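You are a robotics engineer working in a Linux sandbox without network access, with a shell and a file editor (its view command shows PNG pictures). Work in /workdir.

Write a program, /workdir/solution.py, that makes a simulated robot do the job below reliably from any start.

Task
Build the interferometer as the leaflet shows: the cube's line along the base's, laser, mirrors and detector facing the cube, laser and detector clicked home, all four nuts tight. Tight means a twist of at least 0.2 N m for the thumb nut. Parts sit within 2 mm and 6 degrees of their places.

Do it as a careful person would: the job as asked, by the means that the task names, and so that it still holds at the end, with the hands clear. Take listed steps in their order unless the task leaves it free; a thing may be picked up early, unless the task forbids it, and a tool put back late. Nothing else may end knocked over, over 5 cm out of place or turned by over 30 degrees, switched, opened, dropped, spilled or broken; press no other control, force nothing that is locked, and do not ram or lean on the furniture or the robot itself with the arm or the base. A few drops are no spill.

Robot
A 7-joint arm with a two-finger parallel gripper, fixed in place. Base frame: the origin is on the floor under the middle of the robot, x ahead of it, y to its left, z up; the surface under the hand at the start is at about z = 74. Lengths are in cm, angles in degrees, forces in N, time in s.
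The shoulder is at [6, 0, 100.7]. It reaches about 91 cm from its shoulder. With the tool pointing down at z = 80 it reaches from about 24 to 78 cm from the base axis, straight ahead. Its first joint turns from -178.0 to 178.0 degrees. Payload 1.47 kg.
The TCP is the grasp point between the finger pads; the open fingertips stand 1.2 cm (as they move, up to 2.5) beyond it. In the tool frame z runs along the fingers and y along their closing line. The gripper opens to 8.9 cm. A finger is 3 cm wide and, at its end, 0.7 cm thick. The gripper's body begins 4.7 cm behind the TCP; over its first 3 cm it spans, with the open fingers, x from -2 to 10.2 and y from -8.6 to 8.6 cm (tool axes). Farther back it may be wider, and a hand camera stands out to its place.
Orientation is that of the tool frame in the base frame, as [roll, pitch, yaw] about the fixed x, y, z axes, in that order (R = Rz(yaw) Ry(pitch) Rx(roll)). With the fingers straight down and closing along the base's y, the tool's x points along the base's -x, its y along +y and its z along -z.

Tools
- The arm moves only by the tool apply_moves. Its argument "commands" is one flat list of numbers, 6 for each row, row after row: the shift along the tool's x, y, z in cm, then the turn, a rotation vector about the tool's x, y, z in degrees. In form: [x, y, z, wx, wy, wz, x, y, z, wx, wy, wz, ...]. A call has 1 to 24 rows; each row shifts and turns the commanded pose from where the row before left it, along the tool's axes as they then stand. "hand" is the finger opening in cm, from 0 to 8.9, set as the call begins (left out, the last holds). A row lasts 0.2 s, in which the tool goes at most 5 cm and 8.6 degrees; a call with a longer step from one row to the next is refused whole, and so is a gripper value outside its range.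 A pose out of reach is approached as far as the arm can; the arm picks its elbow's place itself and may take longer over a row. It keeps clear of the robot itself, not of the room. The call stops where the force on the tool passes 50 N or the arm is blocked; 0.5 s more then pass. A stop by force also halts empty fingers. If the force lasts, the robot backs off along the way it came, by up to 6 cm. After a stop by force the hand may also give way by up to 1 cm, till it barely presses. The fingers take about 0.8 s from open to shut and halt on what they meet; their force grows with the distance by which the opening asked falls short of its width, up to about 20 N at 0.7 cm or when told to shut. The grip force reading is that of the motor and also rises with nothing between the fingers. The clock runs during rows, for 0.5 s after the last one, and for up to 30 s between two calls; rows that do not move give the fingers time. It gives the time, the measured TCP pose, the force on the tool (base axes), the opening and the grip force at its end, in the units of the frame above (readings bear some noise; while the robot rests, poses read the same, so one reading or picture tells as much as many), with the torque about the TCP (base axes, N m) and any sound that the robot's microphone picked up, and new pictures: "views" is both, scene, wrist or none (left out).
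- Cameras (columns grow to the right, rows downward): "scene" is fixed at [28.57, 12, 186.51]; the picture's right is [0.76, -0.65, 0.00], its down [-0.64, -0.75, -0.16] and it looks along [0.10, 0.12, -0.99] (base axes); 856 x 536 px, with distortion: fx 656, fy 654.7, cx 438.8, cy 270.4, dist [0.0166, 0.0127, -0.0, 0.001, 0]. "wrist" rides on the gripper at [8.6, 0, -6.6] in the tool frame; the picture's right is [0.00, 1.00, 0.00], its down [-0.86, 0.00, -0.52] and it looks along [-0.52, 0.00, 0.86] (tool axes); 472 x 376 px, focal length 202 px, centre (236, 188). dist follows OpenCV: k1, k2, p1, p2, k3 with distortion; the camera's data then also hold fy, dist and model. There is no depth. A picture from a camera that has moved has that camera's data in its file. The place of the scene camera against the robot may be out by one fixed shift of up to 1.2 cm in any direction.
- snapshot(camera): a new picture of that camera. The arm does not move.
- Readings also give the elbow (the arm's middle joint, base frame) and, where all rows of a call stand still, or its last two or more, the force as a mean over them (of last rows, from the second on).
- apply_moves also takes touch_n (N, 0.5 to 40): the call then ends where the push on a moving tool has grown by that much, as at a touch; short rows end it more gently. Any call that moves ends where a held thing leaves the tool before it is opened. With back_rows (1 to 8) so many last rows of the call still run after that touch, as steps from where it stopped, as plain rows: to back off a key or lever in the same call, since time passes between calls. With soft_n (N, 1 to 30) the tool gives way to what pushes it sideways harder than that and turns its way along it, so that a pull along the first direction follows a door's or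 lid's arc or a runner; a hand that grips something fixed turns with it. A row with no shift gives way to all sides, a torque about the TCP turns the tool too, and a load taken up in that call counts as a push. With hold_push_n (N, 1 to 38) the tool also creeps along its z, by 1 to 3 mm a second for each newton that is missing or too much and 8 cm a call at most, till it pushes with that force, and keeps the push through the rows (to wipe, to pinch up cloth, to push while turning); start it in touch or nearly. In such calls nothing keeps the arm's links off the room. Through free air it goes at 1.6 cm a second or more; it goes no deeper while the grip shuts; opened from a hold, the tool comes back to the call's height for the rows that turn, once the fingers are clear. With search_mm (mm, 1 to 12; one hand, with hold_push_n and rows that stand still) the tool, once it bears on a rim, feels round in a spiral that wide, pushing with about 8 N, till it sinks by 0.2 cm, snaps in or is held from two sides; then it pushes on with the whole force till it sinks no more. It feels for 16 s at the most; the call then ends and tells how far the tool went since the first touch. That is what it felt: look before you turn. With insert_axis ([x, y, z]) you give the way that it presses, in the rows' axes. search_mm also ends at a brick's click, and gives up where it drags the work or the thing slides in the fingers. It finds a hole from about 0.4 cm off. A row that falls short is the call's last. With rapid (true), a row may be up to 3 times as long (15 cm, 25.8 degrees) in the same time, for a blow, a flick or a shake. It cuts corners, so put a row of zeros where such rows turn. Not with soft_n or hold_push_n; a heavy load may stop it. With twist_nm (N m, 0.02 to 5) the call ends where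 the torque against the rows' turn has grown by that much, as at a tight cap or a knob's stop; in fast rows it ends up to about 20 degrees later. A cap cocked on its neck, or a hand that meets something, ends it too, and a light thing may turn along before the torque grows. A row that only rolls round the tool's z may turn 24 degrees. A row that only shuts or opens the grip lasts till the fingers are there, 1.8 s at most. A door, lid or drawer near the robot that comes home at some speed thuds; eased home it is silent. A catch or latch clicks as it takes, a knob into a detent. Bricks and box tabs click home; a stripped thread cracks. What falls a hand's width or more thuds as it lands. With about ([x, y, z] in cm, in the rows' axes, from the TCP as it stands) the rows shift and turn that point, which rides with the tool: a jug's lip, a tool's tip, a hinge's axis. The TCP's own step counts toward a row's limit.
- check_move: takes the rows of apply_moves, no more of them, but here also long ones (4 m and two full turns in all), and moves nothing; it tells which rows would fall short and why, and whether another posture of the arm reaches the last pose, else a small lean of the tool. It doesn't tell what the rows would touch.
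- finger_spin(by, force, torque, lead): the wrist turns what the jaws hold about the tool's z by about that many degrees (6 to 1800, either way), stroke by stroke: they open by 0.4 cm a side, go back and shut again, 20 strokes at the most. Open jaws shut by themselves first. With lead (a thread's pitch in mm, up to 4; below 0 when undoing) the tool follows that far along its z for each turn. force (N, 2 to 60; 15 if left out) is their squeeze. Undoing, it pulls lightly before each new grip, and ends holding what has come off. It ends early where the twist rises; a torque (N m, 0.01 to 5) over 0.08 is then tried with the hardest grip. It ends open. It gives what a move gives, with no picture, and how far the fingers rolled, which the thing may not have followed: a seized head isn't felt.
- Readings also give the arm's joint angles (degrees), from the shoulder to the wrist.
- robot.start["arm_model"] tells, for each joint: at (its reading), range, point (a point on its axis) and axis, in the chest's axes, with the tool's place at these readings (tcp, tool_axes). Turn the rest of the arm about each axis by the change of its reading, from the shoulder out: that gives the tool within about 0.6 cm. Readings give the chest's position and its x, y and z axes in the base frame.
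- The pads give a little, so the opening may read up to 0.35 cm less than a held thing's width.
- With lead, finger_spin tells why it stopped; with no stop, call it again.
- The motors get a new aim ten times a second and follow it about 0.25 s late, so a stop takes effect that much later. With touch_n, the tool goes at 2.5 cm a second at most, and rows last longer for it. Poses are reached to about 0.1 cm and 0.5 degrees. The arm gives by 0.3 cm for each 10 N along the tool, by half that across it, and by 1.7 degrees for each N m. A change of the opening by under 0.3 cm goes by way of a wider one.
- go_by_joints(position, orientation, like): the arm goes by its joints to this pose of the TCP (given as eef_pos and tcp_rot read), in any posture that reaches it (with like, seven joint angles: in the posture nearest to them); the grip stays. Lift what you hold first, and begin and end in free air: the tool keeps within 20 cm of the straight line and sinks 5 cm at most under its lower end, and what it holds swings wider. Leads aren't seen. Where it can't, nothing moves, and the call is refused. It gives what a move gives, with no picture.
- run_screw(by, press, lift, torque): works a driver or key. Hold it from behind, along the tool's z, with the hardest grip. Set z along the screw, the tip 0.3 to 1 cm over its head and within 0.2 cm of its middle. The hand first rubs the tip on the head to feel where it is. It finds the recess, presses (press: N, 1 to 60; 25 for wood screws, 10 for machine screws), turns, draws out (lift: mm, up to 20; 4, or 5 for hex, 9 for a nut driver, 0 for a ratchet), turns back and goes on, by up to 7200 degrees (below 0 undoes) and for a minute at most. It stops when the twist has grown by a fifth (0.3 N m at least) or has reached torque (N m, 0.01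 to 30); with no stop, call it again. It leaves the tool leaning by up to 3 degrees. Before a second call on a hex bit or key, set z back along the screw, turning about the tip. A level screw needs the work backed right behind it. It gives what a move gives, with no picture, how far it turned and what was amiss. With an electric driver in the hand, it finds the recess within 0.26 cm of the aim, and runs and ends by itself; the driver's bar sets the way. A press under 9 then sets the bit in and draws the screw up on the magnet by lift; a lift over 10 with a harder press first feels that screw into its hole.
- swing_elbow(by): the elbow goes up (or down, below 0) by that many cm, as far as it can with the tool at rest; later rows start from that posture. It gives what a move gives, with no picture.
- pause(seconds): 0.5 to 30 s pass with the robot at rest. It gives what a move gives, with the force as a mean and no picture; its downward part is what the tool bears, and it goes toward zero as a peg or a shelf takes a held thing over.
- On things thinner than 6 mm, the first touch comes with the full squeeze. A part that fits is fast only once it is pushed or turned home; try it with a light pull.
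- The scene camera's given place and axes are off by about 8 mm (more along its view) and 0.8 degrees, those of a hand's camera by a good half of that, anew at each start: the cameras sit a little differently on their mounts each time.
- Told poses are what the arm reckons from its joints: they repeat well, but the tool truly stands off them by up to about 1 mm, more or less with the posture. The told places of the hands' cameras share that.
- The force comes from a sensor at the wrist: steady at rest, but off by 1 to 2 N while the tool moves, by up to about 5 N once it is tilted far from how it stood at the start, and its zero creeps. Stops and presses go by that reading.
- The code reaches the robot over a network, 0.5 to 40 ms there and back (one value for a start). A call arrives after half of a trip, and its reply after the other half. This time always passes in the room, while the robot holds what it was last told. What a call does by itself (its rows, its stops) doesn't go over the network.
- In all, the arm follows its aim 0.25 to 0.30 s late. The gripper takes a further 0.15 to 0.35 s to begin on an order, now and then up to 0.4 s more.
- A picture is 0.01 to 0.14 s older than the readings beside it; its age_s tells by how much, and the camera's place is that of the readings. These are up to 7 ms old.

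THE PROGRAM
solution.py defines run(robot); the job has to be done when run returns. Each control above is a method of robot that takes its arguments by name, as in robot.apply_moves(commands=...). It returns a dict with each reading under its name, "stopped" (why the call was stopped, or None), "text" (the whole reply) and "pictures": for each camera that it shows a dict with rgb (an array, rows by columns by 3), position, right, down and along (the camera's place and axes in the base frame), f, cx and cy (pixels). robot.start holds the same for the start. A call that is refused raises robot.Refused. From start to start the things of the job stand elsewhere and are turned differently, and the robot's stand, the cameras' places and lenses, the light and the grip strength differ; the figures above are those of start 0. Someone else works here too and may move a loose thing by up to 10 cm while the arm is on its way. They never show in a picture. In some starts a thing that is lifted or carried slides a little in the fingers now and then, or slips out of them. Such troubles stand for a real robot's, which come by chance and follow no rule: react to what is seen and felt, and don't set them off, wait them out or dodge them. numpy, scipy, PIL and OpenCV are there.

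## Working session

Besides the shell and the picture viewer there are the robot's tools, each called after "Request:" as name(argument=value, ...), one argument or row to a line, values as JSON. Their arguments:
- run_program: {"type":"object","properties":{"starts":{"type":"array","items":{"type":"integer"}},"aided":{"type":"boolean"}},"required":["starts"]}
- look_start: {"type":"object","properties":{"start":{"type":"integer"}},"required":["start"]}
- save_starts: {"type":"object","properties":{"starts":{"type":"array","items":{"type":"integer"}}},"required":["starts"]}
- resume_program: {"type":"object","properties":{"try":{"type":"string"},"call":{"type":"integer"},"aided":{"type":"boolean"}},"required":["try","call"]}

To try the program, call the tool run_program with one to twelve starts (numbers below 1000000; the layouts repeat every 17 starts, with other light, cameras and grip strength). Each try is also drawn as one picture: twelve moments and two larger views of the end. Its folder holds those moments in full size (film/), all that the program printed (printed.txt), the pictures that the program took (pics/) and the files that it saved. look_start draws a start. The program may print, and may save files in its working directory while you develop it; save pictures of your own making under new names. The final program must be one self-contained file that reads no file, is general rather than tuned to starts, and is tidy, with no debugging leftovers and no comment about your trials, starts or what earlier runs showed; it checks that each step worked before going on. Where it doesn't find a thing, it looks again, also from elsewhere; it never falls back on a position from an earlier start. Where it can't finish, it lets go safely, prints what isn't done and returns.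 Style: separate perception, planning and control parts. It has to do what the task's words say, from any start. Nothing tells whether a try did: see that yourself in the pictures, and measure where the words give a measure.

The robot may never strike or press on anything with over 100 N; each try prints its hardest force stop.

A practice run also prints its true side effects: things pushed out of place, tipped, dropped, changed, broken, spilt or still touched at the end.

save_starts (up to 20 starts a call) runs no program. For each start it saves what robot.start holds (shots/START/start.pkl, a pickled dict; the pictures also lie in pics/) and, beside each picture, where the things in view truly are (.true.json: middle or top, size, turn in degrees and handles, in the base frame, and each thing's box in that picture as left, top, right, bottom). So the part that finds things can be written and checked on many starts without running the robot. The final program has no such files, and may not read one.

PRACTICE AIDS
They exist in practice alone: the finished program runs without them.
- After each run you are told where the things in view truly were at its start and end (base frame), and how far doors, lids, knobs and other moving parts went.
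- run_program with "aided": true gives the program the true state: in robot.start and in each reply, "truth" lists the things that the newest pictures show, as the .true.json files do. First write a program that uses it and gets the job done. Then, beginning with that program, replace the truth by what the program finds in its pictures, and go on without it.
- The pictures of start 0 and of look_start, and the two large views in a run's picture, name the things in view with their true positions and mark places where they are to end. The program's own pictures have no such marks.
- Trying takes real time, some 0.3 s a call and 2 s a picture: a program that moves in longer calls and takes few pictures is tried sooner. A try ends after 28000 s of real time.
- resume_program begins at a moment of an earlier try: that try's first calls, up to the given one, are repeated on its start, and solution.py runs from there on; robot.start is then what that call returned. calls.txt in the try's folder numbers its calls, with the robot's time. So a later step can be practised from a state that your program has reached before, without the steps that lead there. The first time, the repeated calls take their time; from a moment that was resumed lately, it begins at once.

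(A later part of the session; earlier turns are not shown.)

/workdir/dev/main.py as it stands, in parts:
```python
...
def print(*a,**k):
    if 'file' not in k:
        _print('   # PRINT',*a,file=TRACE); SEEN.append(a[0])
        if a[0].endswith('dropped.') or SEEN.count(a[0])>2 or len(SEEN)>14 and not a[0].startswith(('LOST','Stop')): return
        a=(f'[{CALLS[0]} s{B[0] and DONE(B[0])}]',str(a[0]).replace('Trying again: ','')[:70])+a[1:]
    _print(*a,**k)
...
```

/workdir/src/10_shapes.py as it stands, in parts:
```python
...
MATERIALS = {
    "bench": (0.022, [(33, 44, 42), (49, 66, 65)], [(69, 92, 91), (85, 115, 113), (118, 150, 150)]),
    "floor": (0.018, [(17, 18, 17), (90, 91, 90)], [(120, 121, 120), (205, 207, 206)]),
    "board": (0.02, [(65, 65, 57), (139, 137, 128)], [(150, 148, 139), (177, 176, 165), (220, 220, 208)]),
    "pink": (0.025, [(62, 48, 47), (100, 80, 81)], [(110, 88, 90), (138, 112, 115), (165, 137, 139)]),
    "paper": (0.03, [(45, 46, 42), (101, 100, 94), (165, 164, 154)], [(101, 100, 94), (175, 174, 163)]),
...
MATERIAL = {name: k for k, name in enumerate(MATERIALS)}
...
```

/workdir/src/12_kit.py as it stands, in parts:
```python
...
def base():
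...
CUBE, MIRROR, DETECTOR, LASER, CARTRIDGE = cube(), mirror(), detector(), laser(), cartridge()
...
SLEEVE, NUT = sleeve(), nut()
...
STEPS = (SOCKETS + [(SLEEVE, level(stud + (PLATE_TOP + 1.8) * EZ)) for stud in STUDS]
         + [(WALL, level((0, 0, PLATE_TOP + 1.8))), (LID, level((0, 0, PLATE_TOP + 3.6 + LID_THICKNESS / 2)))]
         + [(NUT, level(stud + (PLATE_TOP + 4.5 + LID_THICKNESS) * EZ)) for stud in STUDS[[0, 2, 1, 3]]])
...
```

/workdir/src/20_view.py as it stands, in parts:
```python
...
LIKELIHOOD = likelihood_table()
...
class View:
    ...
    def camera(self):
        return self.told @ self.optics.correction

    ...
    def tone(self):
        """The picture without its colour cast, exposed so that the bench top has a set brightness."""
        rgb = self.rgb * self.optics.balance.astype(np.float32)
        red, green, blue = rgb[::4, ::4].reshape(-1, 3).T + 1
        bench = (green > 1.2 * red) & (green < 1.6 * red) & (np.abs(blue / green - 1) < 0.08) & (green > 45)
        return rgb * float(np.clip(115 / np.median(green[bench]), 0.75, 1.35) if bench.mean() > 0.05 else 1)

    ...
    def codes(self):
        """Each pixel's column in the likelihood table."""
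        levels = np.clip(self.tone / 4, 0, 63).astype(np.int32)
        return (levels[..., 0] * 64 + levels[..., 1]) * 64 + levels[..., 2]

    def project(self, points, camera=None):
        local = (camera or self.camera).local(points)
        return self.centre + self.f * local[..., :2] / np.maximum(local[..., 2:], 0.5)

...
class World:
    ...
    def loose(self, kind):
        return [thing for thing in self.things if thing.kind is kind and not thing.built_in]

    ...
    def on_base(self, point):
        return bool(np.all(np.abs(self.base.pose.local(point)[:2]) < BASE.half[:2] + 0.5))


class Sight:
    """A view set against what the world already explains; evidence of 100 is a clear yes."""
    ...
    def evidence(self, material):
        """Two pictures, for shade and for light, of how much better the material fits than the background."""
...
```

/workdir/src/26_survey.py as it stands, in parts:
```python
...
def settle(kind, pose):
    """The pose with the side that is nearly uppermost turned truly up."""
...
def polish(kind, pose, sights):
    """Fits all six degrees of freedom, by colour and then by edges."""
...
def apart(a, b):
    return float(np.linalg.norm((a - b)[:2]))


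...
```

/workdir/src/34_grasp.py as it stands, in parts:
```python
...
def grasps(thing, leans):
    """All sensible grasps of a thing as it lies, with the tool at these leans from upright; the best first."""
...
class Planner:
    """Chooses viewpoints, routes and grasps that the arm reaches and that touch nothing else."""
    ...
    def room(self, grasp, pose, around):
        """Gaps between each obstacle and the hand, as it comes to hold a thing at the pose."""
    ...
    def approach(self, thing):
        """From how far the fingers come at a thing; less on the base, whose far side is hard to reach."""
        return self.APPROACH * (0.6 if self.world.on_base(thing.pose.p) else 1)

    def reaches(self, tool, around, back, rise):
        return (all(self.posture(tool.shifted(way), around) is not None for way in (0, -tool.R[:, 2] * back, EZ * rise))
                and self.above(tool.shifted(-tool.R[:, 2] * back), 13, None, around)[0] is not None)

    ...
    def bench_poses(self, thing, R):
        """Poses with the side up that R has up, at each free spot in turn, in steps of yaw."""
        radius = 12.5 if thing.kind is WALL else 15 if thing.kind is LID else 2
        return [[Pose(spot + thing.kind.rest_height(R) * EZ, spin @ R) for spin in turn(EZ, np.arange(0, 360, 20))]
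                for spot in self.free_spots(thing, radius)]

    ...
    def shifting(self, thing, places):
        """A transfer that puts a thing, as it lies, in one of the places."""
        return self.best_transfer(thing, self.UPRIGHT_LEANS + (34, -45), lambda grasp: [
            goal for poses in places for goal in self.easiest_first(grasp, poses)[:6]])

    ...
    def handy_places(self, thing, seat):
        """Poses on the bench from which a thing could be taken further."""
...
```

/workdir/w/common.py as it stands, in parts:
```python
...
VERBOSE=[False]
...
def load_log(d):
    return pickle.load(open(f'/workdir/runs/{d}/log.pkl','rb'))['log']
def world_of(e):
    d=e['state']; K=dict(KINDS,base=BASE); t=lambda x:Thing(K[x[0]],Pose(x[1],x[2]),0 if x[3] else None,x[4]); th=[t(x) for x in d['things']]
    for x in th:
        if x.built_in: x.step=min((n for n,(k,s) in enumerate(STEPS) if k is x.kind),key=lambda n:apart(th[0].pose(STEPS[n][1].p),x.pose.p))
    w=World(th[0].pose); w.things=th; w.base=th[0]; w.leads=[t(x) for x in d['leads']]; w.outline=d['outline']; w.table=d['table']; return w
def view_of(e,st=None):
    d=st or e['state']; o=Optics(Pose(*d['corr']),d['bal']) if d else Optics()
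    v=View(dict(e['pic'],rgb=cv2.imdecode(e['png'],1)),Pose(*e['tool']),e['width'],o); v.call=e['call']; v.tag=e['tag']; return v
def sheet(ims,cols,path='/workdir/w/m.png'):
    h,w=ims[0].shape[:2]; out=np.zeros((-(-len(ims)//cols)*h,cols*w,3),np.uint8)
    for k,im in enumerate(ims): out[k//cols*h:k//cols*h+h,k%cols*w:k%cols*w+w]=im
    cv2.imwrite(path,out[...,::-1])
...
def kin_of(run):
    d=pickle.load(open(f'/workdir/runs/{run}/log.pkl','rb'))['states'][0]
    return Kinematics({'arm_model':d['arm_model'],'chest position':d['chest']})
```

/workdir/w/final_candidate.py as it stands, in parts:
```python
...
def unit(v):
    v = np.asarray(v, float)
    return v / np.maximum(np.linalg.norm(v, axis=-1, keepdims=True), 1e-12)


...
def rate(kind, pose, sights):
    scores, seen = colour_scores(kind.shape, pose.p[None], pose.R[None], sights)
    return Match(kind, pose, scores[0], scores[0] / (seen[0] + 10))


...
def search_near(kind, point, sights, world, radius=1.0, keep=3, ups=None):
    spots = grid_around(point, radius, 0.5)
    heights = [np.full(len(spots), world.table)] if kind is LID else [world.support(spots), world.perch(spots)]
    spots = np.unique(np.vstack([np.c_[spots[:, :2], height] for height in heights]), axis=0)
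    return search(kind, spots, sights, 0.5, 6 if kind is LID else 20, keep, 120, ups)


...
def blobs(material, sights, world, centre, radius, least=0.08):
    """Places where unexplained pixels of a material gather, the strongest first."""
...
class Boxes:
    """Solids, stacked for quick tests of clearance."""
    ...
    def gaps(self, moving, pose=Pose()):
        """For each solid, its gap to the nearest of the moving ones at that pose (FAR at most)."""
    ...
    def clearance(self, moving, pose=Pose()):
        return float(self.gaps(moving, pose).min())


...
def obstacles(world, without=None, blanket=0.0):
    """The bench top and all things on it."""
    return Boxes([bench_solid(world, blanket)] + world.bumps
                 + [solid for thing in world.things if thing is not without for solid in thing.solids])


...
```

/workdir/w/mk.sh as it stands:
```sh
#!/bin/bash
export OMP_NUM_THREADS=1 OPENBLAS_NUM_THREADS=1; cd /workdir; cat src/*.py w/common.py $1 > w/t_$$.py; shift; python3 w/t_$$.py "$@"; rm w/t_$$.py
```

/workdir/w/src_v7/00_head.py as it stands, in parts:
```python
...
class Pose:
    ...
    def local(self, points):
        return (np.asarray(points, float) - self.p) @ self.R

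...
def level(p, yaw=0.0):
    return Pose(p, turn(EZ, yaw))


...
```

```bash
cd /workdir; cat src/20_view.py; sed -n '/^class World/,$p' src/10_shapes.py; grep -n "class World" src/*.py
```

```text
# ======================================================================================
# Perception
# ======================================================================================

def log_colour(rgb):
    """Brightness and hue (three numbers that sum to zero) on a log scale."""
    logs = np.log(np.asarray(rgb, np.float32) + 20)
    brightness = logs.mean(-1, keepdims=True)
    return brightness[..., 0], logs - brightness


def likelihood_table(levels=64):
    """Log-likelihood of every colour (axes red, green, blue, flattened) for each material, in the
    shade and in the light."""
    scale = (np.arange(levels) + 0.5) * 256 / levels
    brightness, hue = log_colour(np.stack(np.meshgrid(scale, scale, scale, indexing="ij"), -1).reshape(-1, 3))
    grain = 1.8 / np.exp(brightness)

    def density(stray, colours):
        ramp, tints = log_colour(colours)
        spread = np.hypot(stray, grain)
        off_hue = sum((hue[:, k] - np.interp(brightness, ramp, tints[:, k])) ** 2 for k in range(3)) / spread ** 2
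        beyond = (brightness - np.clip(brightness, ramp[0], ramp[-1])) / 0.13
        return 0.27 / spread ** 2 / (ramp[-1] - ramp[0] + 0.3) * (1 + off_hue / 5) ** -3.5 * np.exp(-beyond ** 2 / 2)

    table = np.zeros((len(MATERIALS), 2, levels ** 3), np.float32)
    for k, (name, entry) in enumerate(MATERIALS.items()):
        if entry:
            stray, side, top = entry
            bounces = [(1, (1, 1, 1))] if name in SURROUNDINGS else BOUNCES
            shade = sum(share * density(stray, np.multiply(side, gain)) for share, gain in bounces)
            light = density(stray, top)
            table[k] = np.log([shade + 0.08 * light + 0.05, light + 0.08 * shade + 0.05])
    return table


LIKELIHOOD = likelihood_table()
ANY_LIGHT = LIKELIHOOD.max(1) - 0.3
ANY_LIGHT[MATERIAL["board"]] = (LIKELIHOOD[MATERIAL["board"]] - [[1.8], [0.3]]).max(0)      # it has little shade


@dataclass
class Optics:
    """What the robot learns about its wrist camera: its true seat and its colour cast."""
    correction: Pose = field(default_factory=Pose)
    balance: np.ndarray = field(default_factory=lambda: np.ones(3))


class View:
    """One picture of the wrist camera, with the tool's pose and opening at that moment."""

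    def __init__(self, picture, tool, width, optics):
        self.rgb = np.ascontiguousarray(picture["rgb"])
        axes = np.array([picture["right"], picture["down"], picture["along"]], float).T
        self.told = Pose(picture["position"], Rotation.from_matrix(axes).as_matrix())
        self.f, self.centre = picture["f"], np.array([picture["cx"], picture["cy"]], float)
        self.tool, self.width, self.optics = tool, width, optics
        self.size = self.rgb.shape[1::-1]

    @property
    def camera(self):
        return self.told @ self.optics.correction

    @cached_property
    def tone(self):
        """The picture without its colour cast, exposed so that the bench top has a set brightness."""
        rgb = self.rgb * self.optics.balance.astype(np.float32)
        red, green, blue = rgb[::4, ::4].reshape(-1, 3).T + 1
        bench = (green > 1.2 * red) & (green < 1.6 * red) & (np.abs(blue / green - 1) < 0.08) & (green > 45)
        return rgb * float(np.clip(115 / np.median(green[bench]), 0.75, 1.35) if bench.mean() > 0.05 else 1)

    @cached_property
    def codes(self):
        """Each pixel's column in the likelihood table."""
        levels = np.clip(self.tone / 4, 0, 63).astype(np.int32)
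        return (levels[..., 0] * 64 + levels[..., 1]) * 64 + levels[..., 2]

    def project(self, points, camera=None):
        local = (camera or self.camera).local(points)
        return self.centre + self.f * local[..., :2] / np.maximum(local[..., 2:], 0.5)

    def rays(self):
        """Every pixel's ray, of unit depth."""
        u, v = np.meshgrid(*[(np.arange(n) - c) / self.f for n, c in zip(self.size, self.centre)])
        return np.dstack([u, v, np.ones_like(u)]) @ self.camera.R.T

    def sample(self, image, points, outside=0):
        uv = self.project(points).astype(np.float32)
        return cv2.remap(image, uv[..., 0], uv[..., 1], cv2.INTER_LINEAR, borderValue=outside)

    def cast(self, solids):
        """Depth and material, pixel by pixel, of the nearest of the solids."""
        camera, rays = self.camera, self.rays()
        depth, material = np.full(rays.shape[:2], np.inf), np.full(rays.shape[:2], MATERIAL["any"])
        for solid in solids:
            corners = solid.corners
            if camera.local(corners)[:, 2].max() < 0.5:
                continue
            pixels = self.project(corners)
            (u0, v0), (u1, v1) = np.clip([pixels.min(0), pixels.max(0) + 2], 0, self.size).astype(int)
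            if u1 > u0 and v1 > v0:
                entry, window = solid.entry(camera.p, rays[v0:v1, u0:u1]), np.s_[v0:v1, u0:u1]
                material[window][entry < depth[window]] = MATERIAL[solid.material]
                depth[window] = np.minimum(depth[window], entry)
        return depth, material

    @cached_property
    def hand_depth(self):
        depth = self.cast([solid.placed(self.tool) for solid in hand_solids(self.width)[:-1]])[0]
        return cv2.erode(np.minimum(depth, 999).astype(np.float32), np.ones((3, 3)))


@dataclass(eq=False)
class Thing:
    kind: Kind
    pose: Pose
    step: int = None            # the leaflet's step that it was built in with
    weight: float = 0.0         # how strongly the pictures speak for it

    @property
    def built_in(self):
        return self.step is not None

    @property
    def solids(self):
        return [solid.placed(self.pose) for solid in self.kind.shape.solids]


def top_under(points, solids, lowest, margin):
    """Height of the highest of the upright solids that stand under the points, or within a margin of them."""
    height = np.full(np.shape(points)[:-1], lowest)
    for solid in solids:
        over = np.all(np.abs(solid.pose.local(points)[..., :2]) < solid.half[:2] + margin, axis=-1)
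        height = np.where(over, np.maximum(height, solid.pose.p[2] + solid.half[2]), height)
    return height


class World:
    """What is known of the bench and the things on it."""

    def __init__(self, base_pose):
        self.base = Thing(BASE, base_pose)
        self.things = [self.base]
        self.leads = []             # further guesses at where small things lie
        self.bumps = []             # solids where the fingers met something unseen
        self.taken = []             # places where something unknown lies, till the bench is mapped again
        self.table = base_pose.p[2] - DECK_HEIGHT
        self.outline = base_pose(flat(-75, 75, -35, 55, 0))[:, :2]

    @property
    def open_steps(self):
        return [step for step in range(len(STEPS)) if all(thing.step != step for thing in self.things)]

    def loose(self, kind):
        return [thing for thing in self.things if thing.kind is kind and not thing.built_in]

    def forget(self, thing):
        self.things = [other for other in self.things if other is not thing]
        self.leads = [other for other in self.leads if other is not thing]

    def ranked(self, kind, goal):
        """Where to look for such a thing: at sure ones, on the base or else near the goal first, then at leads."""
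        surest = max((thing.weight for thing in self.loose(kind)), default=0)
        things = sorted(self.loose(kind), key=lambda thing: (-min(thing.weight, surest / 2), not self.on_base(thing.pose.p),
                                                             np.linalg.norm(thing.pose.p - goal)))
        return things + sorted((lead for lead in self.leads if lead.kind is kind), key=lambda lead: -lead.weight)

    def wanted(self, kind):
        """How many of a kind are not built in yet."""
        return sum(STEPS[step][0] is kind for step in self.open_steps)

    def inset(self, points):
        """How far points lie inside the bench top's outline."""
        sides = unit(np.roll(self.outline, -1, axis=0) - self.outline)
        inward = sides[:, ::-1] * (-1, 1)
        return (np.asarray(points)[..., :2] @ inward.T - (self.outline * inward).sum(1)).min(-1)

    def open_to(self, points, margin):
        """Whether points lie that far inside the bench top's outline, and not behind the leaflet."""
        inside = self.inset(points) > margin
        for stand in self.loose(LEAFLET):
            x, y, _ = np.moveaxis(stand.pose.local(points), -1, 0)
            inside &= (np.abs(x) > 30 + margin) | (y < -margin - 1.5)
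        return inside

    def support(self, points, without=None):
        """Height of what a small thing at these points would rest on."""
        solids = [solid for thing in self.things if thing.kind in (BOARD, TRAY, LID, BASE) and thing is not without
                  for solid in thing.solids[:2 if thing.kind is BASE else 1]]
        return top_under(points, solids, self.table, 0)

    def perch(self, points):
        """The same for a thing that has come down on a socket's rim, a built-in part or the lid's knob."""
        tops = [thing.solids[thing.kind.handles[0]] for thing in self.things
                if thing.kind is LID or thing.built_in and thing.kind is not WALL]
        return top_under(points, self.base.solids[2:2 + len(SOCKETS)] + tops, self.support(points), 0.5)

    def move_base(self, pose):
        change = level(pose.p, pose.yaw) @ self.base.pose.inv()
        for thing in self.things:
            if thing.built_in:
                thing.pose = change @ thing.pose
        self.base.pose = level(pose.p, pose.yaw)

    def on_base(self, point):
        return bool(np.all(np.abs(self.base.pose.local(point)[:2]) < BASE.half[:2] + 0.5))


class Sight:
    """A view set against what the world already explains; evidence of 100 is a clear yes."""

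    def __init__(self, view, world, without=()):
        self.view, self.camera = view, view.camera
        solids = [solid for thing in world.things if thing not in without for solid in thing.solids]
        depth, material = view.cast([solid for solid in solids if solid.material != "pane"])
        rays = view.rays()
        ground = self.camera.p + rays[::2, ::2] * ((world.table - self.camera.p[2]) / np.minimum(rays[::2, ::2, 2:], -1e-3))
        bench = cv2.resize((world.inset(ground) > 0.2).astype(np.uint8), view.size) > 0
        material = np.where(np.isinf(depth), np.where(bench, MATERIAL["bench"], MATERIAL["floor"]), material)
        self.depth = np.minimum(depth, view.hand_depth).astype(np.float32)
        self.depth[[0, -1]] = self.depth[:, [0, -1]] = 0
        glazed = view.cast([solid for solid in solids if solid.material == "pane"])[0] < depth
        self.background = ANY_LIGHT[MATERIAL["bench"]][view.codes] - 1
        for k, area in [(k, material == k) for k in np.unique(material)] + [(MATERIAL["pane"], glazed)]:
            near = cv2.dilate(area.astype(np.uint8), np.ones((5, 5))) > 0
            self.background[near] = np.maximum(self.background[near], ANY_LIGHT[k][view.codes[near]])
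        height = self.camera.p[2] + self.depth * rays[..., 2] - world.base.pose.p[2]
        self.decks = [(material == MATERIAL["steel"]) & ~glazed & (np.abs(height - z) < 0.02) for z in (0, PLATE_TOP)]
        self.on_board, self.planes = material == MATERIAL["board"], {}

    @cached_property
    def blemishes(self):
        """How far pixels of the base's level faces stand out from those round them, as log odds."""
        brightness = log_colour(self.view.tone)[0]
        result = np.zeros_like(brightness)
        for deck in self.decks:
            weight = inside = cv2.erode(deck.astype(np.float32), np.ones((3, 3)))
            for _ in range(3):
                usual = cv2.blur(brightness * weight, (61, 61)) / (cv2.blur(weight, (61, 61)) + 1e-6)
                contrast = ((brightness - usual) / 0.08) ** 2
                weight = inside / (1 + contrast)
            result += inside * np.interp(contrast, (0, 1, 4), (-0.3, 0, 3))
        return result

    def evidence(self, material):
        """Two pictures, for shade and for light, of how much better the material fits than the background."""
        if material not in self.planes:
            likelihood = LIKELIHOOD[material][:, self.view.codes]
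            odds = likelihood - self.background + self.blemishes
            floor = np.where(self.on_board & (likelihood > 0.5), 0, -100)      # the board's colour is that of many parts
            planes = np.clip(odds * 20, floor, 120).astype(np.int8)
            planes[:, self.view.hand_depth < 99] = 0
            planes[0] *= material != MATERIAL["silver"]
            self.planes[material] = planes
        return self.planes[material]

    def stacked(self, materials):
        if materials not in self.planes:
            self.planes[materials] = np.stack([self.evidence(material) for material in materials]).ravel()
        return self.planes[materials]

    def shows(self, point):
        """How much of a small thing at the point is in view, from 0 to 1."""
        u, v = np.round(self.view.project(point)).astype(int)
        depth = self.camera.local(point)[2]
        if not (8 <= u < self.view.size[0] - 8 and 8 <= v < self.view.size[1] - 8 and depth > 3):
            return 0.0
        return float(np.mean(self.depth[v - 8:v + 9:4, u - 8:u + 9:4] > depth - 1.5))

    def worth(self, point):
        """The same, weighted by how large the thing appears."""
        return self.shows(point) / np.sum((point - self.camera.p) ** 2)
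src/20_view.py:140:class World:
```

```bash
cd /workdir; cat > w/d242.py <<'E'
VERBOSE[0]=True
L=load_log('024_start242'); pt=np.array([61.3,-7.2,77.7])
E_=[e for e in L if 103<=e['call']<=116]
print([(e['call'],e['tag']) for e in E_])
E3=[e for e in E_ if e['call'] in (105,107,109)]
W=world_of(E3[0]); V=[view_of(e) for e in E3]
print([(t.kind.name,W.base.pose.local(t.pose.p).round(1)) for t in W.things if W.on_base(t.pose.p)])
W.things=[t for t in W.things if not (t.kind is MIRROR and W.on_base(t.pose.p))]
S=[Sight(v,W) for v in V]
print('blobs',W.base.pose.local(blobs('black',S,W,pt,6.5)))
P=level(pt-[0,0,0.05],-116+180); P.p+=0.2*P.R[:,0]
m=polish(MIRROR,P,S); print(W.base.pose.local(m.pose.p),m.pose.yaw,m.pose.tilt,m.quality,m.edges,m.score)
m=rate(MIRROR,P,S); print(m.quality,m.score)
for o in search_near(MIRROR,pt,S,W,keep=4): print(W.base.pose.local(o.pose.p),o.pose.yaw,o.pose.tilt,o.quality,o.score)
ims=[]
for s in S:
    ev=s.evidence(MATERIAL['black']).max(0).astype(float)
    im=np.clip(np.dstack([128+ev]*3),0,255).astype(np.uint8)
    ims+= [np.clip(s.view.tone,0,255).astype(np.uint8),im]
    c=s.view.project(pt).astype(int); print(s.view.tone[c[1]-3:c[1]+4:3,c[0]-3:c[0]+4:3].reshape(-1,3).round())
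sheet(ims,2)
E
w/mk.sh w/d242.py; grep -n '"black"\|"steel"\|"soot"\|"grey"' src/10_shapes.py src/00_head.py
```

```text
[(103, 'look_from<look_round<recover'), (105, 'look_from<look_round<inspect'), (107, 'look_from<look_round<inspect'), (109, 'look_from<look_round<inspect'), (111, 'look_from<look_round<search_round'), (113, 'look_from<look_round<search_round'), (115, 'look_from<look_round<search_round')]
[('base', array([0., 0., 0.])), ('cube', array([ 2.6, -0. ,  1.1])), ('mirror', array([7.4, 0.1, 1.4]))]
blobs [[ 3.71  0.7   0.  ]
 [ 6.11 -0.9   0.  ]
 [ 4.91 -6.1   0.  ]
 [ 2.51 -2.5   0.  ]
 [ 4.91  3.1   0.  ]]
[ 7.35 -0.34  1.83] 58.85289272457582 20.8702735876722 0.07784251953625067 0.5644786749294508 324.85218017578126
-0.26238227429531663 -1034.3612109375
[ 7.81 -0.28  1.9 ] 58.558162317633276 0.0 -0.037541211972751246 -153.85283203125
[ 7.54 -0.28  1.4 ] 56.583848729856086 180.0 -0.15790328013154983 -598.090419921875
[ 6.98 -0.43  1.9 ] -28.076014202530867 180.0 -0.2021094033265602 -860.96654296875
[ 7.21 -0.2   1.3 ] 140.0 89.99999999999999 -0.21477577436105988 -882.698623046875
[[36. 37. 34.]
 [35. 35. 34.]
 [35. 36. 34.]
 [35. 36. 35.]
 [37. 37. 35.]
 [36. 37. 34.]
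 [36. 37. 35.]
 [36. 37. 34.]
 [38. 38. 36.]]
[[125. 119. 121.]
 [ 94.  79.  79.]
 [ 49.  45.  41.]
 [ 91.  91.  92.]
 [ 71.  68.  64.]
 [118. 117. 112.]
 [ 45.  45.  44.]
 [111. 112. 108.]
 [186. 185. 181.]]
[[ 37.  38.  36.]
 [ 35.  36.  35.]
 [ 66.  66.  65.]
 [ 38.  38.  37.]
 [ 37.  37.  36.]
 [ 79.  79.  78.]
 [108. 108. 105.]
 [ 86.  85.  83.]
 [106. 106. 104.]]
src/10_shapes.py:15:    "steel": (0.025, [(23, 23, 22), (134, 134, 130)], [(60, 61, 60), (160, 160, 159), (250, 250, 250)]),
src/10_shapes.py:16:    "soot": (0.04, [(8, 12, 11), (21, 27, 26), (40, 49, 48)], [(24, 27, 26), (72, 74, 72)]),
src/10_shapes.py:17:    "grey": (0.025, [(50, 57, 56), (75, 83, 82), (112, 119, 118)], [(125, 127, 126), (215, 215, 215)]),
src/10_shapes.py:19:    "black": (0.045, [(6, 10, 9), (18, 24, 23), (34, 41, 38)], [(24, 27, 26), (72, 74, 72)]),
src/10_shapes.py:38:SURROUNDINGS = ("bench", "floor", "board", "pink", "paper", "steel", "soot")
```

View /workdir/w/m.png

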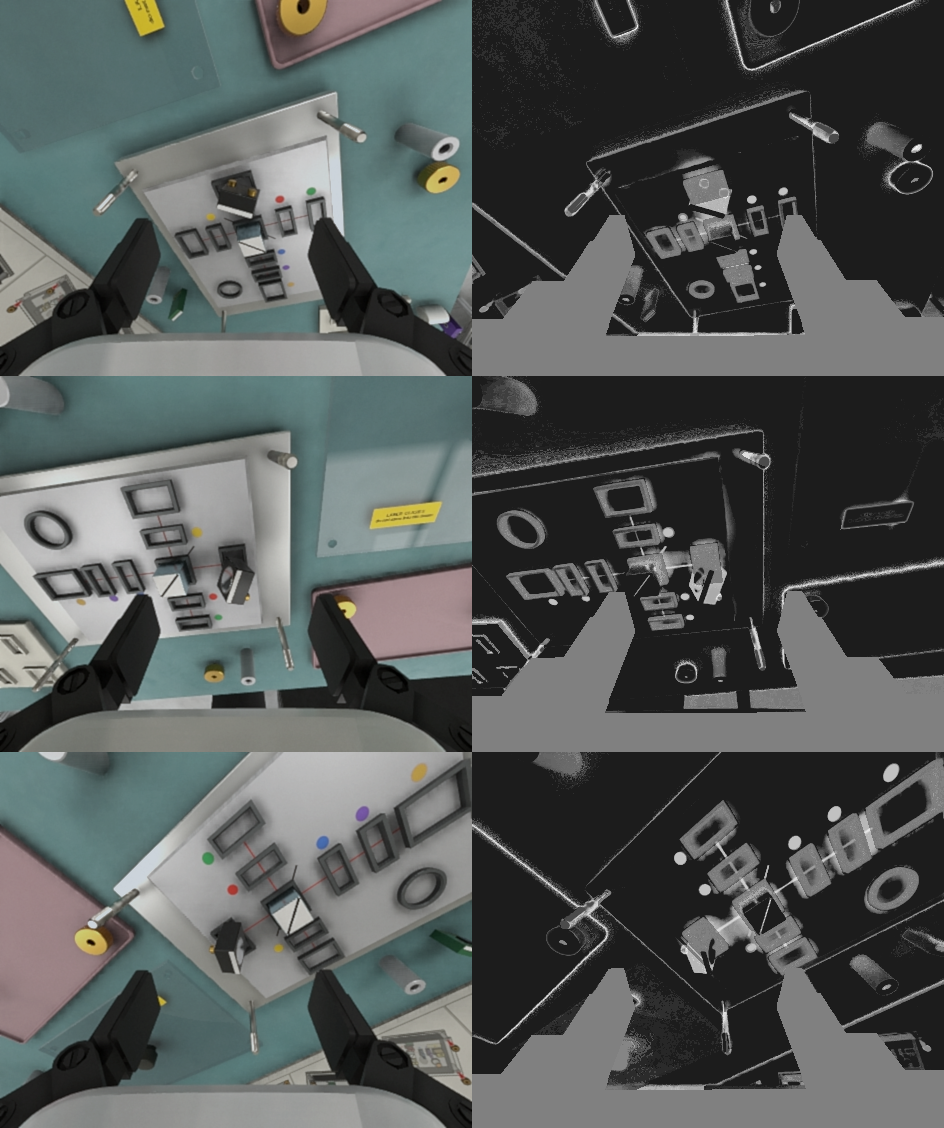

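```bash
cd /workdir; cat > w/d242b.py <<'E'
VERBOSE[0]=False
L=load_log('024_start242'); pt=np.array([61.3,-7.2,77.7])
for calls in ((105,107,109),(111,113,115),(257,259,261)):
    E3=[e for e in L if e['call'] in calls]
    W=world_of(E3[0]); V=[view_of(e) for e in E3]
    W.things=[t for t in W.things if not (t.kind is MIRROR and W.on_base(t.pose.p))]
    S=[Sight(v,W) for v in V]
    P=level(pt-[0,0,0.05],-116+180); P.p+=0.2*P.R[:,0]
    m=polish(MIRROR,P,S); m=polish(MIRROR,m.pose,S); print(W.base.pose.local(m.pose.p),m.pose.yaw,m.pose.tilt,m.quality,m.edges,m.score)
    sh=MIRROR.shape
    for s in S:
        pts=m.pose(sh.points); n=sh.normals@m.pose.R.T; f=np.einsum('ij,ij->i',n,unit(s.camera.p-pts))>0.2
        uv=s.view.project(pts).round().astype(int)
        for mat in np.unique(sh.materials):
            for top in (0,1):
                k=f&(sh.materials==mat)&((n[:,2]>0.55)==top)
                if k.sum()>5 and mat!=MATERIAL['any']:
                    u,v=uv[k].T
                    print('   ',list(MATERIALS)[mat],top,k.sum(),np.median(s.view.tone[v,u],0),'lik',np.median(LIKELIHOOD[mat][top][s.view.codes[v,u]]).round(1),'bg',np.median(s.background[v,u]).round(1),'ev',s.evidence(mat)[top][v,u].mean().round())
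E
w/mk.sh w/d242b.py; sed -n 1,45p src/10_shapes.py
```

```text
[ 7.35 -0.34  1.83] 58.82377213962235 20.889302474500855 0.07858058272749188 0.5652084289829088 327.9380859375
    white 1 32 [193.05 193.34 190.39] lik 6.2 bg 5.1 ev 70.0
    black 0 257 [56.07 54.17 49.97] lik 2.3 bg 3.4 ev -7.0
    black 1 112 [36.45 36.67 34.46] lik 3.6 bg 3.9 ev 25.0
    brass 0 33 [68.89 61.67 51.69] lik -0.2 bg -1.9 ev 28.0
    brass 1 24 [102.53  84.17  47.38] lik 1.2 bg -3.3 ev 74.0
    white 1 32 [190.56 190.53 186.75] lik 6.2 bg 5.1 ev 50.0
    black 0 318 [41.25 41.19 39.92] lik 3.3 bg 4.2 ev -14.0
    black 1 112 [84.97 84.96 82.51] lik 4.1 bg 4.9 ev 21.0
    brass 0 39 [83.32 81.53 80.73] lik -2.7 bg 4.8 ev -89.0
    brass 1 18 [73.83 71.66 63.43] lik -2.4 bg 3.8 ev -11.0
    silver 0 132 [93.22 90.97 90.05] lik 2.5 bg 4.6 ev 0.0
    white 1 32 [180.63 180.42 175.74] lik 6.2 bg 5.1 ev 37.0
    black 0 318 [49.26 49.17 48.24] lik 2.9 bg 4.2 ev -27.0
    black 1 112 [44.06 44.17 41.35] lik 3.7 bg 4.1 ev 32.0
    brass 0 36 [37.65 38.33 37.04] lik -1.2 bg 4.1 ev -76.0
    brass 1 24 [50.46 49.17 45.66] lik -2.3 bg 3.4 ev -4.0
    silver 0 132 [128.56 130.84 131.37] lik 3.5 bg 4.9 ev 0.0
[ 7.37 -0.35  1.8 ] 60.13221994268727 19.895452457857942 -0.04873977637151036 0.6787774765925565 -107.3173779296875
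    white 1 32 [191.76 197.15 194.9 ] lik 5.8 bg 4.6 ev 32.0
    black 0 318 [56.4  55.55 54.59] lik 2.5 bg 4.4 ev -29.0
    black 1 112 [49.63 48.5  44.48] lik 3.3 bg 4.1 ev 13.0
    brass 0 36 [86.1  85.27 80.87] lik -2.7 bg 4.4 ev -86.0
    brass 1 24 [145.88 143.17 131.01] lik -2.3 bg 3.8 ev -33.0
    silver 0 132 [112.42 113.44 113.22] lik 3.7 bg 5.0 ev 0.0
    white 1 32 [189.18 196.82 201.06] lik 4.8 bg 3.8 ev 34.0
    black 0 156 [50.82 49.78 48.27] lik 2.7 bg 4.2 ev -16.0
    black 1 112 [85.32 85.67 82.98] lik 4.1 bg 4.9 ev -1.0
    brass 0 36 [83.83 83.36 78.19] lik -2.6 bg 4.8 ev -80.0
    brass 1 21 [86.06 85.67 83.78] lik -2.5 bg 4.9 ev -23.0
    silver 0 132 [107.94 104.58 104.12] lik 3.4 bg 4.7 ev 0.0
    white 1 32 [195.75 201.25 198.14] lik 5.8 bg 4.6 ev 40.0
    black 0 162 [48.36 47.92 47.06] lik 3.2 bg 4.4 ev -11.0
    black 1 112 [42.99 43.13 39.63] lik 3.7 bg 3.9 ev -8.0
    brass 0 12 [83.67 69.48 42.52] lik 1.6 bg -3.2 ev 74.0
    brass 1 24 [107.85  91.04  56.55] lik 1.4 bg -3.3 ev 84.0
[6.74 0.13 1.4 ] 73.64476896196969 1.0629396175241108e-05 -0.3285470854047824 0.28071455830223757 -737.14736328125
    white 1 32 [103.22 102.44 101.56] lik 2.9 bg 5.1 ev 15.0
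    black 1 112 [90.04 87.58 86.21] lik 3.2 bg 4.7 ev -30.0
    brass 0 12 [43.92 44.17 41.73] lik -1.2 bg 4.1 ev -97.0
    brass 1 24 [44.66 44.93 42.51] lik -2.5 bg 4.2 ev -100.0
    white 1 32 [54.48 55.04 54.35] lik 0.0 bg 4.4 ev -65.0
    black 0 318 [59.61 59.14 58.59] lik 2.3 bg 4.5 ev -33.0
    black 1 112 [65.93 67.77 68.78] lik 3.3 bg 4.3 ev -14.0
    brass 0 30 [67.51 66.13 64.54] lik -2.1 bg 4.4 ev -92.0
    brass 1 24 [60.4  59.97 59.02] lik -2.5 bg 4.4 ev -94.0
    silver 0 132 [32.37 32.45 30.99] lik -3.0 bg 3.8 ev 0.0
    white 1 32 [126.65 126.81 127.54] lik 5.3 bg 4.9 ev -16.0
    black 0 318 [43.19 43.03 41.33] lik 3.1 bg 4.2 ev -29.0
    black 1 112 [121.89 122.24 120.85] lik -0.6 bg 5.0 ev -62.0
    brass 0 36 [85.29 86.44 85.42] lik -2.2 bg 4.4 ev -95.0
    brass 1 24 [91.51 92.15 91.72] lik -2.5 bg 4.4 ev -100.0
    silver 0 132 [40.26 39.6  38.58] lik -2.9 bg 4.1 ev 0.0


# ======================================================================================
# The kit: shapes, colours and places
# ======================================================================================

# For each material: how far its hue strays, then the colours that it runs through on upright faces
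# and on faces that are turned up to the light (white-balanced, the bench top at mid brightness).
MATERIALS = {
    "bench": (0.022, [(33, 44, 42), (49, 66, 65)], [(69, 92, 91), (85, 115, 113), (118, 150, 150)]),
    "floor": (0.018, [(17, 18, 17), (90, 91, 90)], [(120, 121, 120), (205, 207, 206)]),
    "board": (0.02, [(65, 65, 57), (139, 137, 128)], [(150, 148, 139), (177, 176, 165), (220, 220, 208)]),
    "pink": (0.025, [(62, 48, 47), (100, 80, 81)], [(110, 88, 90), (138, 112, 115), (165, 137, 139)]),
    "paper": (0.03, [(45, 46, 42), (101, 100, 94), (165, 164, 154)], [(101, 100, 94), (175, 174, 163)]),
    "steel": (0.025, [(23, 23, 22), (134, 134, 130)], [(60, 61, 60), (160, 160, 159), (250, 250, 250)]),
    "soot": (0.04, [(8, 12, 11), (21, 27, 26), (40, 49, 48)], [(24, 27, 26), (72, 74, 72)]),
    "grey": (0.025, [(50, 57, 56), (75, 83, 82), (112, 119, 118)], [(125, 127, 126), (215, 215, 215)]),
    "white": (0.025, [(65, 72, 70), (135, 138, 135)], [(150, 152, 150), (235, 235, 232)]),
    "black": (0.045, [(6, 10, 9), (18, 24, 23), (34, 41, 38)], [(24, 27, 26), (72, 74, 72)]),
    "ink": (0.14, [(14, 14, 8), (40, 34, 18)], [(35, 32, 15), (75, 70, 45)]),
    "purple": (0.07, [(18, 18, 40), (30, 27, 59), (48, 38, 84)], [(64, 45, 96), (99, 73, 142), (165, 120, 225)]),
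    "blue": (0.07, [(9, 22, 40), (15, 35, 57), (26, 50, 82)], [(34, 56, 94), (56, 88, 143), (90, 138, 215)]),
    "red": (0.1, [(28, 10, 8), (48, 16, 13), (75, 25, 20)], [(105, 30, 24), (155, 50, 44), (225, 80, 70)]),
    "yellow": (0.1, [(42, 48, 10), (60, 66, 20), (90, 88, 26)], [(125, 108, 24), (190, 166, 45), (240, 222, 85)]),
    "brass": (0.1, [(36, 39, 18), (52, 54, 25), (80, 74, 34)], [(105, 84, 37), (149, 122, 58), (238, 208, 115)]),
    "orange": (0.09, [(55, 38, 20), (100, 62, 30)], [(150, 88, 38), (185, 110, 50), (215, 140, 80)]),
    "green": (0.06, [(12, 28, 19), (23, 47, 32), (32, 58, 40)], [(42, 76, 52), (66, 100, 75), (85, 125, 95)]),
    "pane": (0.06, [(28, 48, 50), (45, 72, 75), (95, 115, 115)], [(60, 80, 82), (140, 145, 145), (245, 245, 245)]),
    "glass": (0.045, [(26, 46, 48), (42, 69, 72), (75, 98, 100)],
              [(66, 80, 81), (96, 113, 117), (176, 205, 214), (220, 242, 250)]),
    "stroke": (0.03, [(25, 27, 26), (60, 62, 60)], [(45, 45, 43), (135, 135, 132)]),
    "silver": (0.04, [(60, 80, 80), (95, 115, 115)], [(95, 97, 95), (250, 252, 255)]),
    "ruby": (0.12, [(22, 6, 5), (35, 16, 15), (55, 30, 28)], [(35, 14, 13), (70, 22, 20), (230, 90, 80)]),
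    "pins": (0.12, [(22, 36, 21), (60, 66, 40)], [(60, 85, 50), (150, 140, 70)]),
    "any": None,
}
MATERIAL = {name: k for k, name in enumerate(MATERIALS)}
SURROUNDINGS = ("bench", "floor", "board", "pink", "paper", "steel", "soot")
# Upright faces are lit by what a part stands on: the bench, the foam board or the pink tray.
BOUNCES = [(0.6, (1, 1, 1)), (0.12, (1.45, 1.3, 1.22)), (0.12, (2, 1.6, 1.4)),
           (0.1, (1.18, 0.98, 0.99)), (0.06, (1.42, 0.9, 1))]


@dataclass
class Solid:
```

```bash
cd /workdir; cat > w/d233.py <<'E'
L=load_log('024_start233'); K=kin_of('024_start233')
e=[e for e in L if e['call']>=1119][0]; W=world_of(e); P=Planner(K,W)
nut=[t for t in W.loose(NUT)]; print([(W.base.pose.local(t.pose.p),W.base.pose.R.T@t.pose.R[:,2]) for t in nut]); nut=nut[0]
print('base',W.base.pose.p,W.base.pose.yaw,'shoulder local',W.base.pose.local(K.shoulder))
print([(t.kind.name,W.base.pose.local(t.pose.p).round(1)) for t in W.things if apart(t.pose.p,nut.pose.p)<20 and not t.built_in])
around=obstacles(W,nut); own=Boxes(nut.solids)
names=['bench']+['bump']*len(W.bumps)+[t.kind.name for t in W.things if t is not nut for s in t.solids]
import collections
for lean in (0,-12,12,-24,24,-34,34,-45,45,-55,-62,-69):
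    c=collections.Counter(); best=-9
    for g in grasps(nut,(lean,)):
        tool=nut.pose@g.tool; gaps=P.room(g,nut.pose,around); best=max(best,gaps.min())
        if gaps.min()<=0.1: c[names[gaps.argmin()]]+=1
        elif own.clearance(g.ajar,tool)<=0.03: c['own']+=1
        elif not P.reaches(tool,around,P.approach(nut),P.LIFT): c['reach']+=1
        else: c['ok']+=1
    print(lean,dict(c),round(best,2))
E
w/mk.sh w/d233.py; cat src/30_kin.py
```

```text
[(array([13.09,  7.21, -0.54]), array([0.79, 0.04, 0.62]))]
base [46.95 32.87 75.73] -45.21988746804846 shoulder local [ -5.51 -52.23  24.97]
[('base', array([0., 0., 0.])), ('nut', array([13.1,  7.2, -0.5]))]
0 {'lid': 64, 'base': 44, 'ok': 24, 'bench': 4, 'nut': 4} 0.43
-12 {'lid': 91, 'base': 66, 'ok': 16, 'bench': 4, 'nut': 13} 0.55
12 {'lid': 98, 'base': 66, 'ok': 16, 'bench': 4, 'nut': 6} 0.55
-24 {'base': 52, 'lid': 78, 'bench': 4, 'nut': 2, 'ok': 8} 0.3
24 {'base': 50, 'lid': 80, 'bench': 4, 'nut': 2, 'ok': 8} 0.3
-34 {'base': 36, 'lid': 66, 'nut': 6, 'bench': 4, 'ok': 8} 0.17
34 {'base': 36, 'lid': 66, 'nut': 6, 'bench': 4, 'ok': 8} 0.17
-45 {'lid': 62, 'base': 30, 'bench': 4, 'nut': 10, 'reach': 2} 0.17
45 {'lid': 54, 'bench': 54} -0.78
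-55 {'lid': 70, 'bench': 6, 'base': 28, 'nut': 2, 'reach': 2} 0.11
-62 {'bench': 6, 'lid': 76, 'base': 30, 'reach': 2} 0.12
-69 {'bench': 6, 'lid': 78, 'base': 32, 'reach': 2} 0.14


# ======================================================================================
# Planning
# ======================================================================================

class Kinematics:
    """Forward and inverse kinematics from the robot's own description of its joints."""

    LIMIT_MARGIN = 4.0

    def __init__(self, start):
        model = start["arm_model"]
        self.at = np.array(model["at"], float)
        self.low, self.high = np.array(model["range"], float).T
        chest = np.array(start["chest position"], float)
        self.points = np.array(model["point"], float) + chest
        self.axes = unit(model["axis"])
        self.cross = np.array([np.cross(np.eye(3), a) for a in self.axes])
        self.tool = Pose(np.array(model["tcp"]) + chest,
                         Rotation.from_matrix(np.array(model["tool_axes"]).T).as_matrix())
        self.shoulder = self.points[0]

    def forward(self, q):
        """The tool's pose, and each joint's point and axis."""
        a = np.radians(q - self.at)[:, None, None]
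        turns = np.eye(3) + np.sin(a) * self.cross + (1 - np.cos(a)) * self.cross @ self.cross
        R, t = np.eye(3), np.zeros(3)
        points, axes = np.empty((7, 3)), np.empty((7, 3))
        for j in range(7):
            points[j], axes[j] = R @ self.points[j] + t, R @ self.axes[j]
            R = R @ turns[j]
            t = points[j] - R @ self.points[j]
        return Pose(t, R) @ self.tool, points, axes

    def descend(self, pose, q):
        """Joint angles near q that reach the pose, or None."""
        q = np.array(q, float)
        ease = np.array([1, 1, 0.35, 1, 1, 1, 1])
        last = np.inf
        for step in range(60):
            tool, points, axes = self.forward(q)
            error = np.r_[pose.p - tool.p, 30 * Rotation.from_matrix(pose.R @ tool.R.T).as_rotvec()]
            size = np.linalg.norm(error)
            if size < 0.02:
                return q
            if step > 8 and size > 0.97 * last:
                return None
            last = size
            J = np.vstack([np.cross(axes, tool.p - points).T, 30 * axes.T]) * ease
            move = np.degrees(ease * (J.T @ np.linalg.solve(J @ J.T + np.eye(6), error)))
            q = np.clip(q + move * min(1, 25 / np.abs(move).max()),
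                        self.low + self.LIMIT_MARGIN, self.high - self.LIMIT_MARGIN)
        return None

    def posture(self, pose, roll_room=6.0):
        """Elbow-up joint angles for the pose, with room left for the wrist to roll; else None."""
        wrist = pose.p - 15 * pose.R[:, 2] - self.shoulder
        if np.linalg.norm(wrist) > 78:
            return None
        azimuth = bearing(wrist)
        seed = np.array([azimuth, 20, 0, 90, 0, 70, 0.0])
        flange = self.forward(seed)[0].R
        rolled = flange.T @ swing(pose.R[:, 2], flange[:, 2]) @ pose.R
        seed[6] = np.clip(bearing(rolled[:, 0]), -160, 160)
        q = self.descend(pose, seed)
        if q is None or abs(q[6]) > self.high[6] - roll_room or abs(q[2]) > 30 or self.stretched(q):
            return None
        return q

    @staticmethod
    def stretched(q):
        """Whether the elbow is too straight for the arm to follow small moves."""
        return q[3] < 30 + min(abs(q[4]), 30) / 2

    def handier(self, point):
        """The level direction in which a point comes into easier reach."""
        return unit((self.shoulder - point) * (1, 1, 0)) * np.sign(apart(point, self.shoulder) - 50)

    def camera_at(self, eye, R):
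        """A tool pose with these axes that has the camera as near the point as the arm reaches, and its joint angles."""
        for shift in range(0, 24, 2):
            tool = Pose(eye + shift * self.handier(eye) - R @ CAMERA_SEAT, R)
            q = self.posture(tool)
            if q is not None:
                return tool, q
        return None, None

    def azimuth(self, point):
        return bearing(np.asarray(point) - self.shoulder)
```

```bash
cd /workdir; cat >> w/d233.py <<'E'
t=time.time(); hp=P.handy_places(nut,STEPS[19][1]); print([len(p) for p in hp],time.time()-t)
print(P.shifting(nut,hp))
for R in (settle(NUT,nut.pose).R,nut.pose.R):
    tr=P.shifting(nut,P.bench_poses(nut,R)); print(tr and (tr.grasp.merit,W.base.pose.local(tr.goal.p),tr.goal.tilt))
E
w/mk.sh w/d233.py | tail -4; cat w/ed.py; cat w/t_plan.py | head -60
```

```text
[5, 2, 6] 21.62417769432068
None
None
(np.float64(0.30509969199941595), array([-21.8 ,   4.41,  -0.54]), 51.836481973564595)
def sub(path, old, new, count=1):
    path='/workdir/'+path
    s=open(path).read()
    assert old in s, (path, old[:70])
    open(path,'w').write(s.replace(old,new,count))
def cut(path, a, b, new):
    """replace from marker a up to (not including) marker b (None = end)"""
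    path='/workdir/'+path
    s=open(path).read(); i=s.index(a); j=s.index(b,i) if b else len(s)
    open(path,'w').write(s[:i]+new+s[j:])
import glob
def rep(old,new):
    hits=[p for p in sorted(glob.glob('/workdir/src/*.py')) if old in open(p).read()]
    if len(hits)!=1 or open(hits[0]).read().count(old)!=1: print('!!! NOT APPLIED',len(hits),old[:80]); return
    sub(hits[0][9:],old,new)
for s in map(int,sys.argv[1:]):
    W=truth_world(s); P=Planner(Kinematics(load(s)[3]['start']),W); out=[]; t0=time.time()
    for n,(kind,seat) in enumerate(STEPS):
        for it in range(4):
            if not W.loose(kind): out.append('NONE '+kind.name); break
            th=min(W.loose(kind),key=lambda t:t.pose.tilt) if it==0 else th; t=time.time()
            try: tr=P.next_transfer(th,seat)
            except Trouble as e: out.append('FAIL '+kind.name+str(W.base.pose.local(th.pose.p).round(0))); W.things.remove(th); break
            tool=tr.thing.pose@tr.grasp.tool; ln=180-tool.tilt; ar=obstacles(W,tr.thing); g=P.room(tr.grasp,tr.thing.pose,ar)[ar.top>tr.thing.pose.p[2]-tr.thing.kind.rest_height(tr.thing.pose.R)+0.25].min()
            if not tr.final or ln>20 or g<0.3 or tr.grasp.merit<0.3 or time.time()-t>5: out.append(f'{tr.thing.kind.name[:4]} {tr.thing.pose.tilt:.0f}>{tr.goal.tilt:.0f} l{ln:.0f} m{tr.grasp.merit:.1f} {time.time()-t:.0f}s')
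            tr.thing.pose=tr.goal
            if tr.final: th.step=n; break
        else: out.append('LOOP '+kind.name)
    print(s,round(time.time()-t0),' | '.join(out),flush=True)
```

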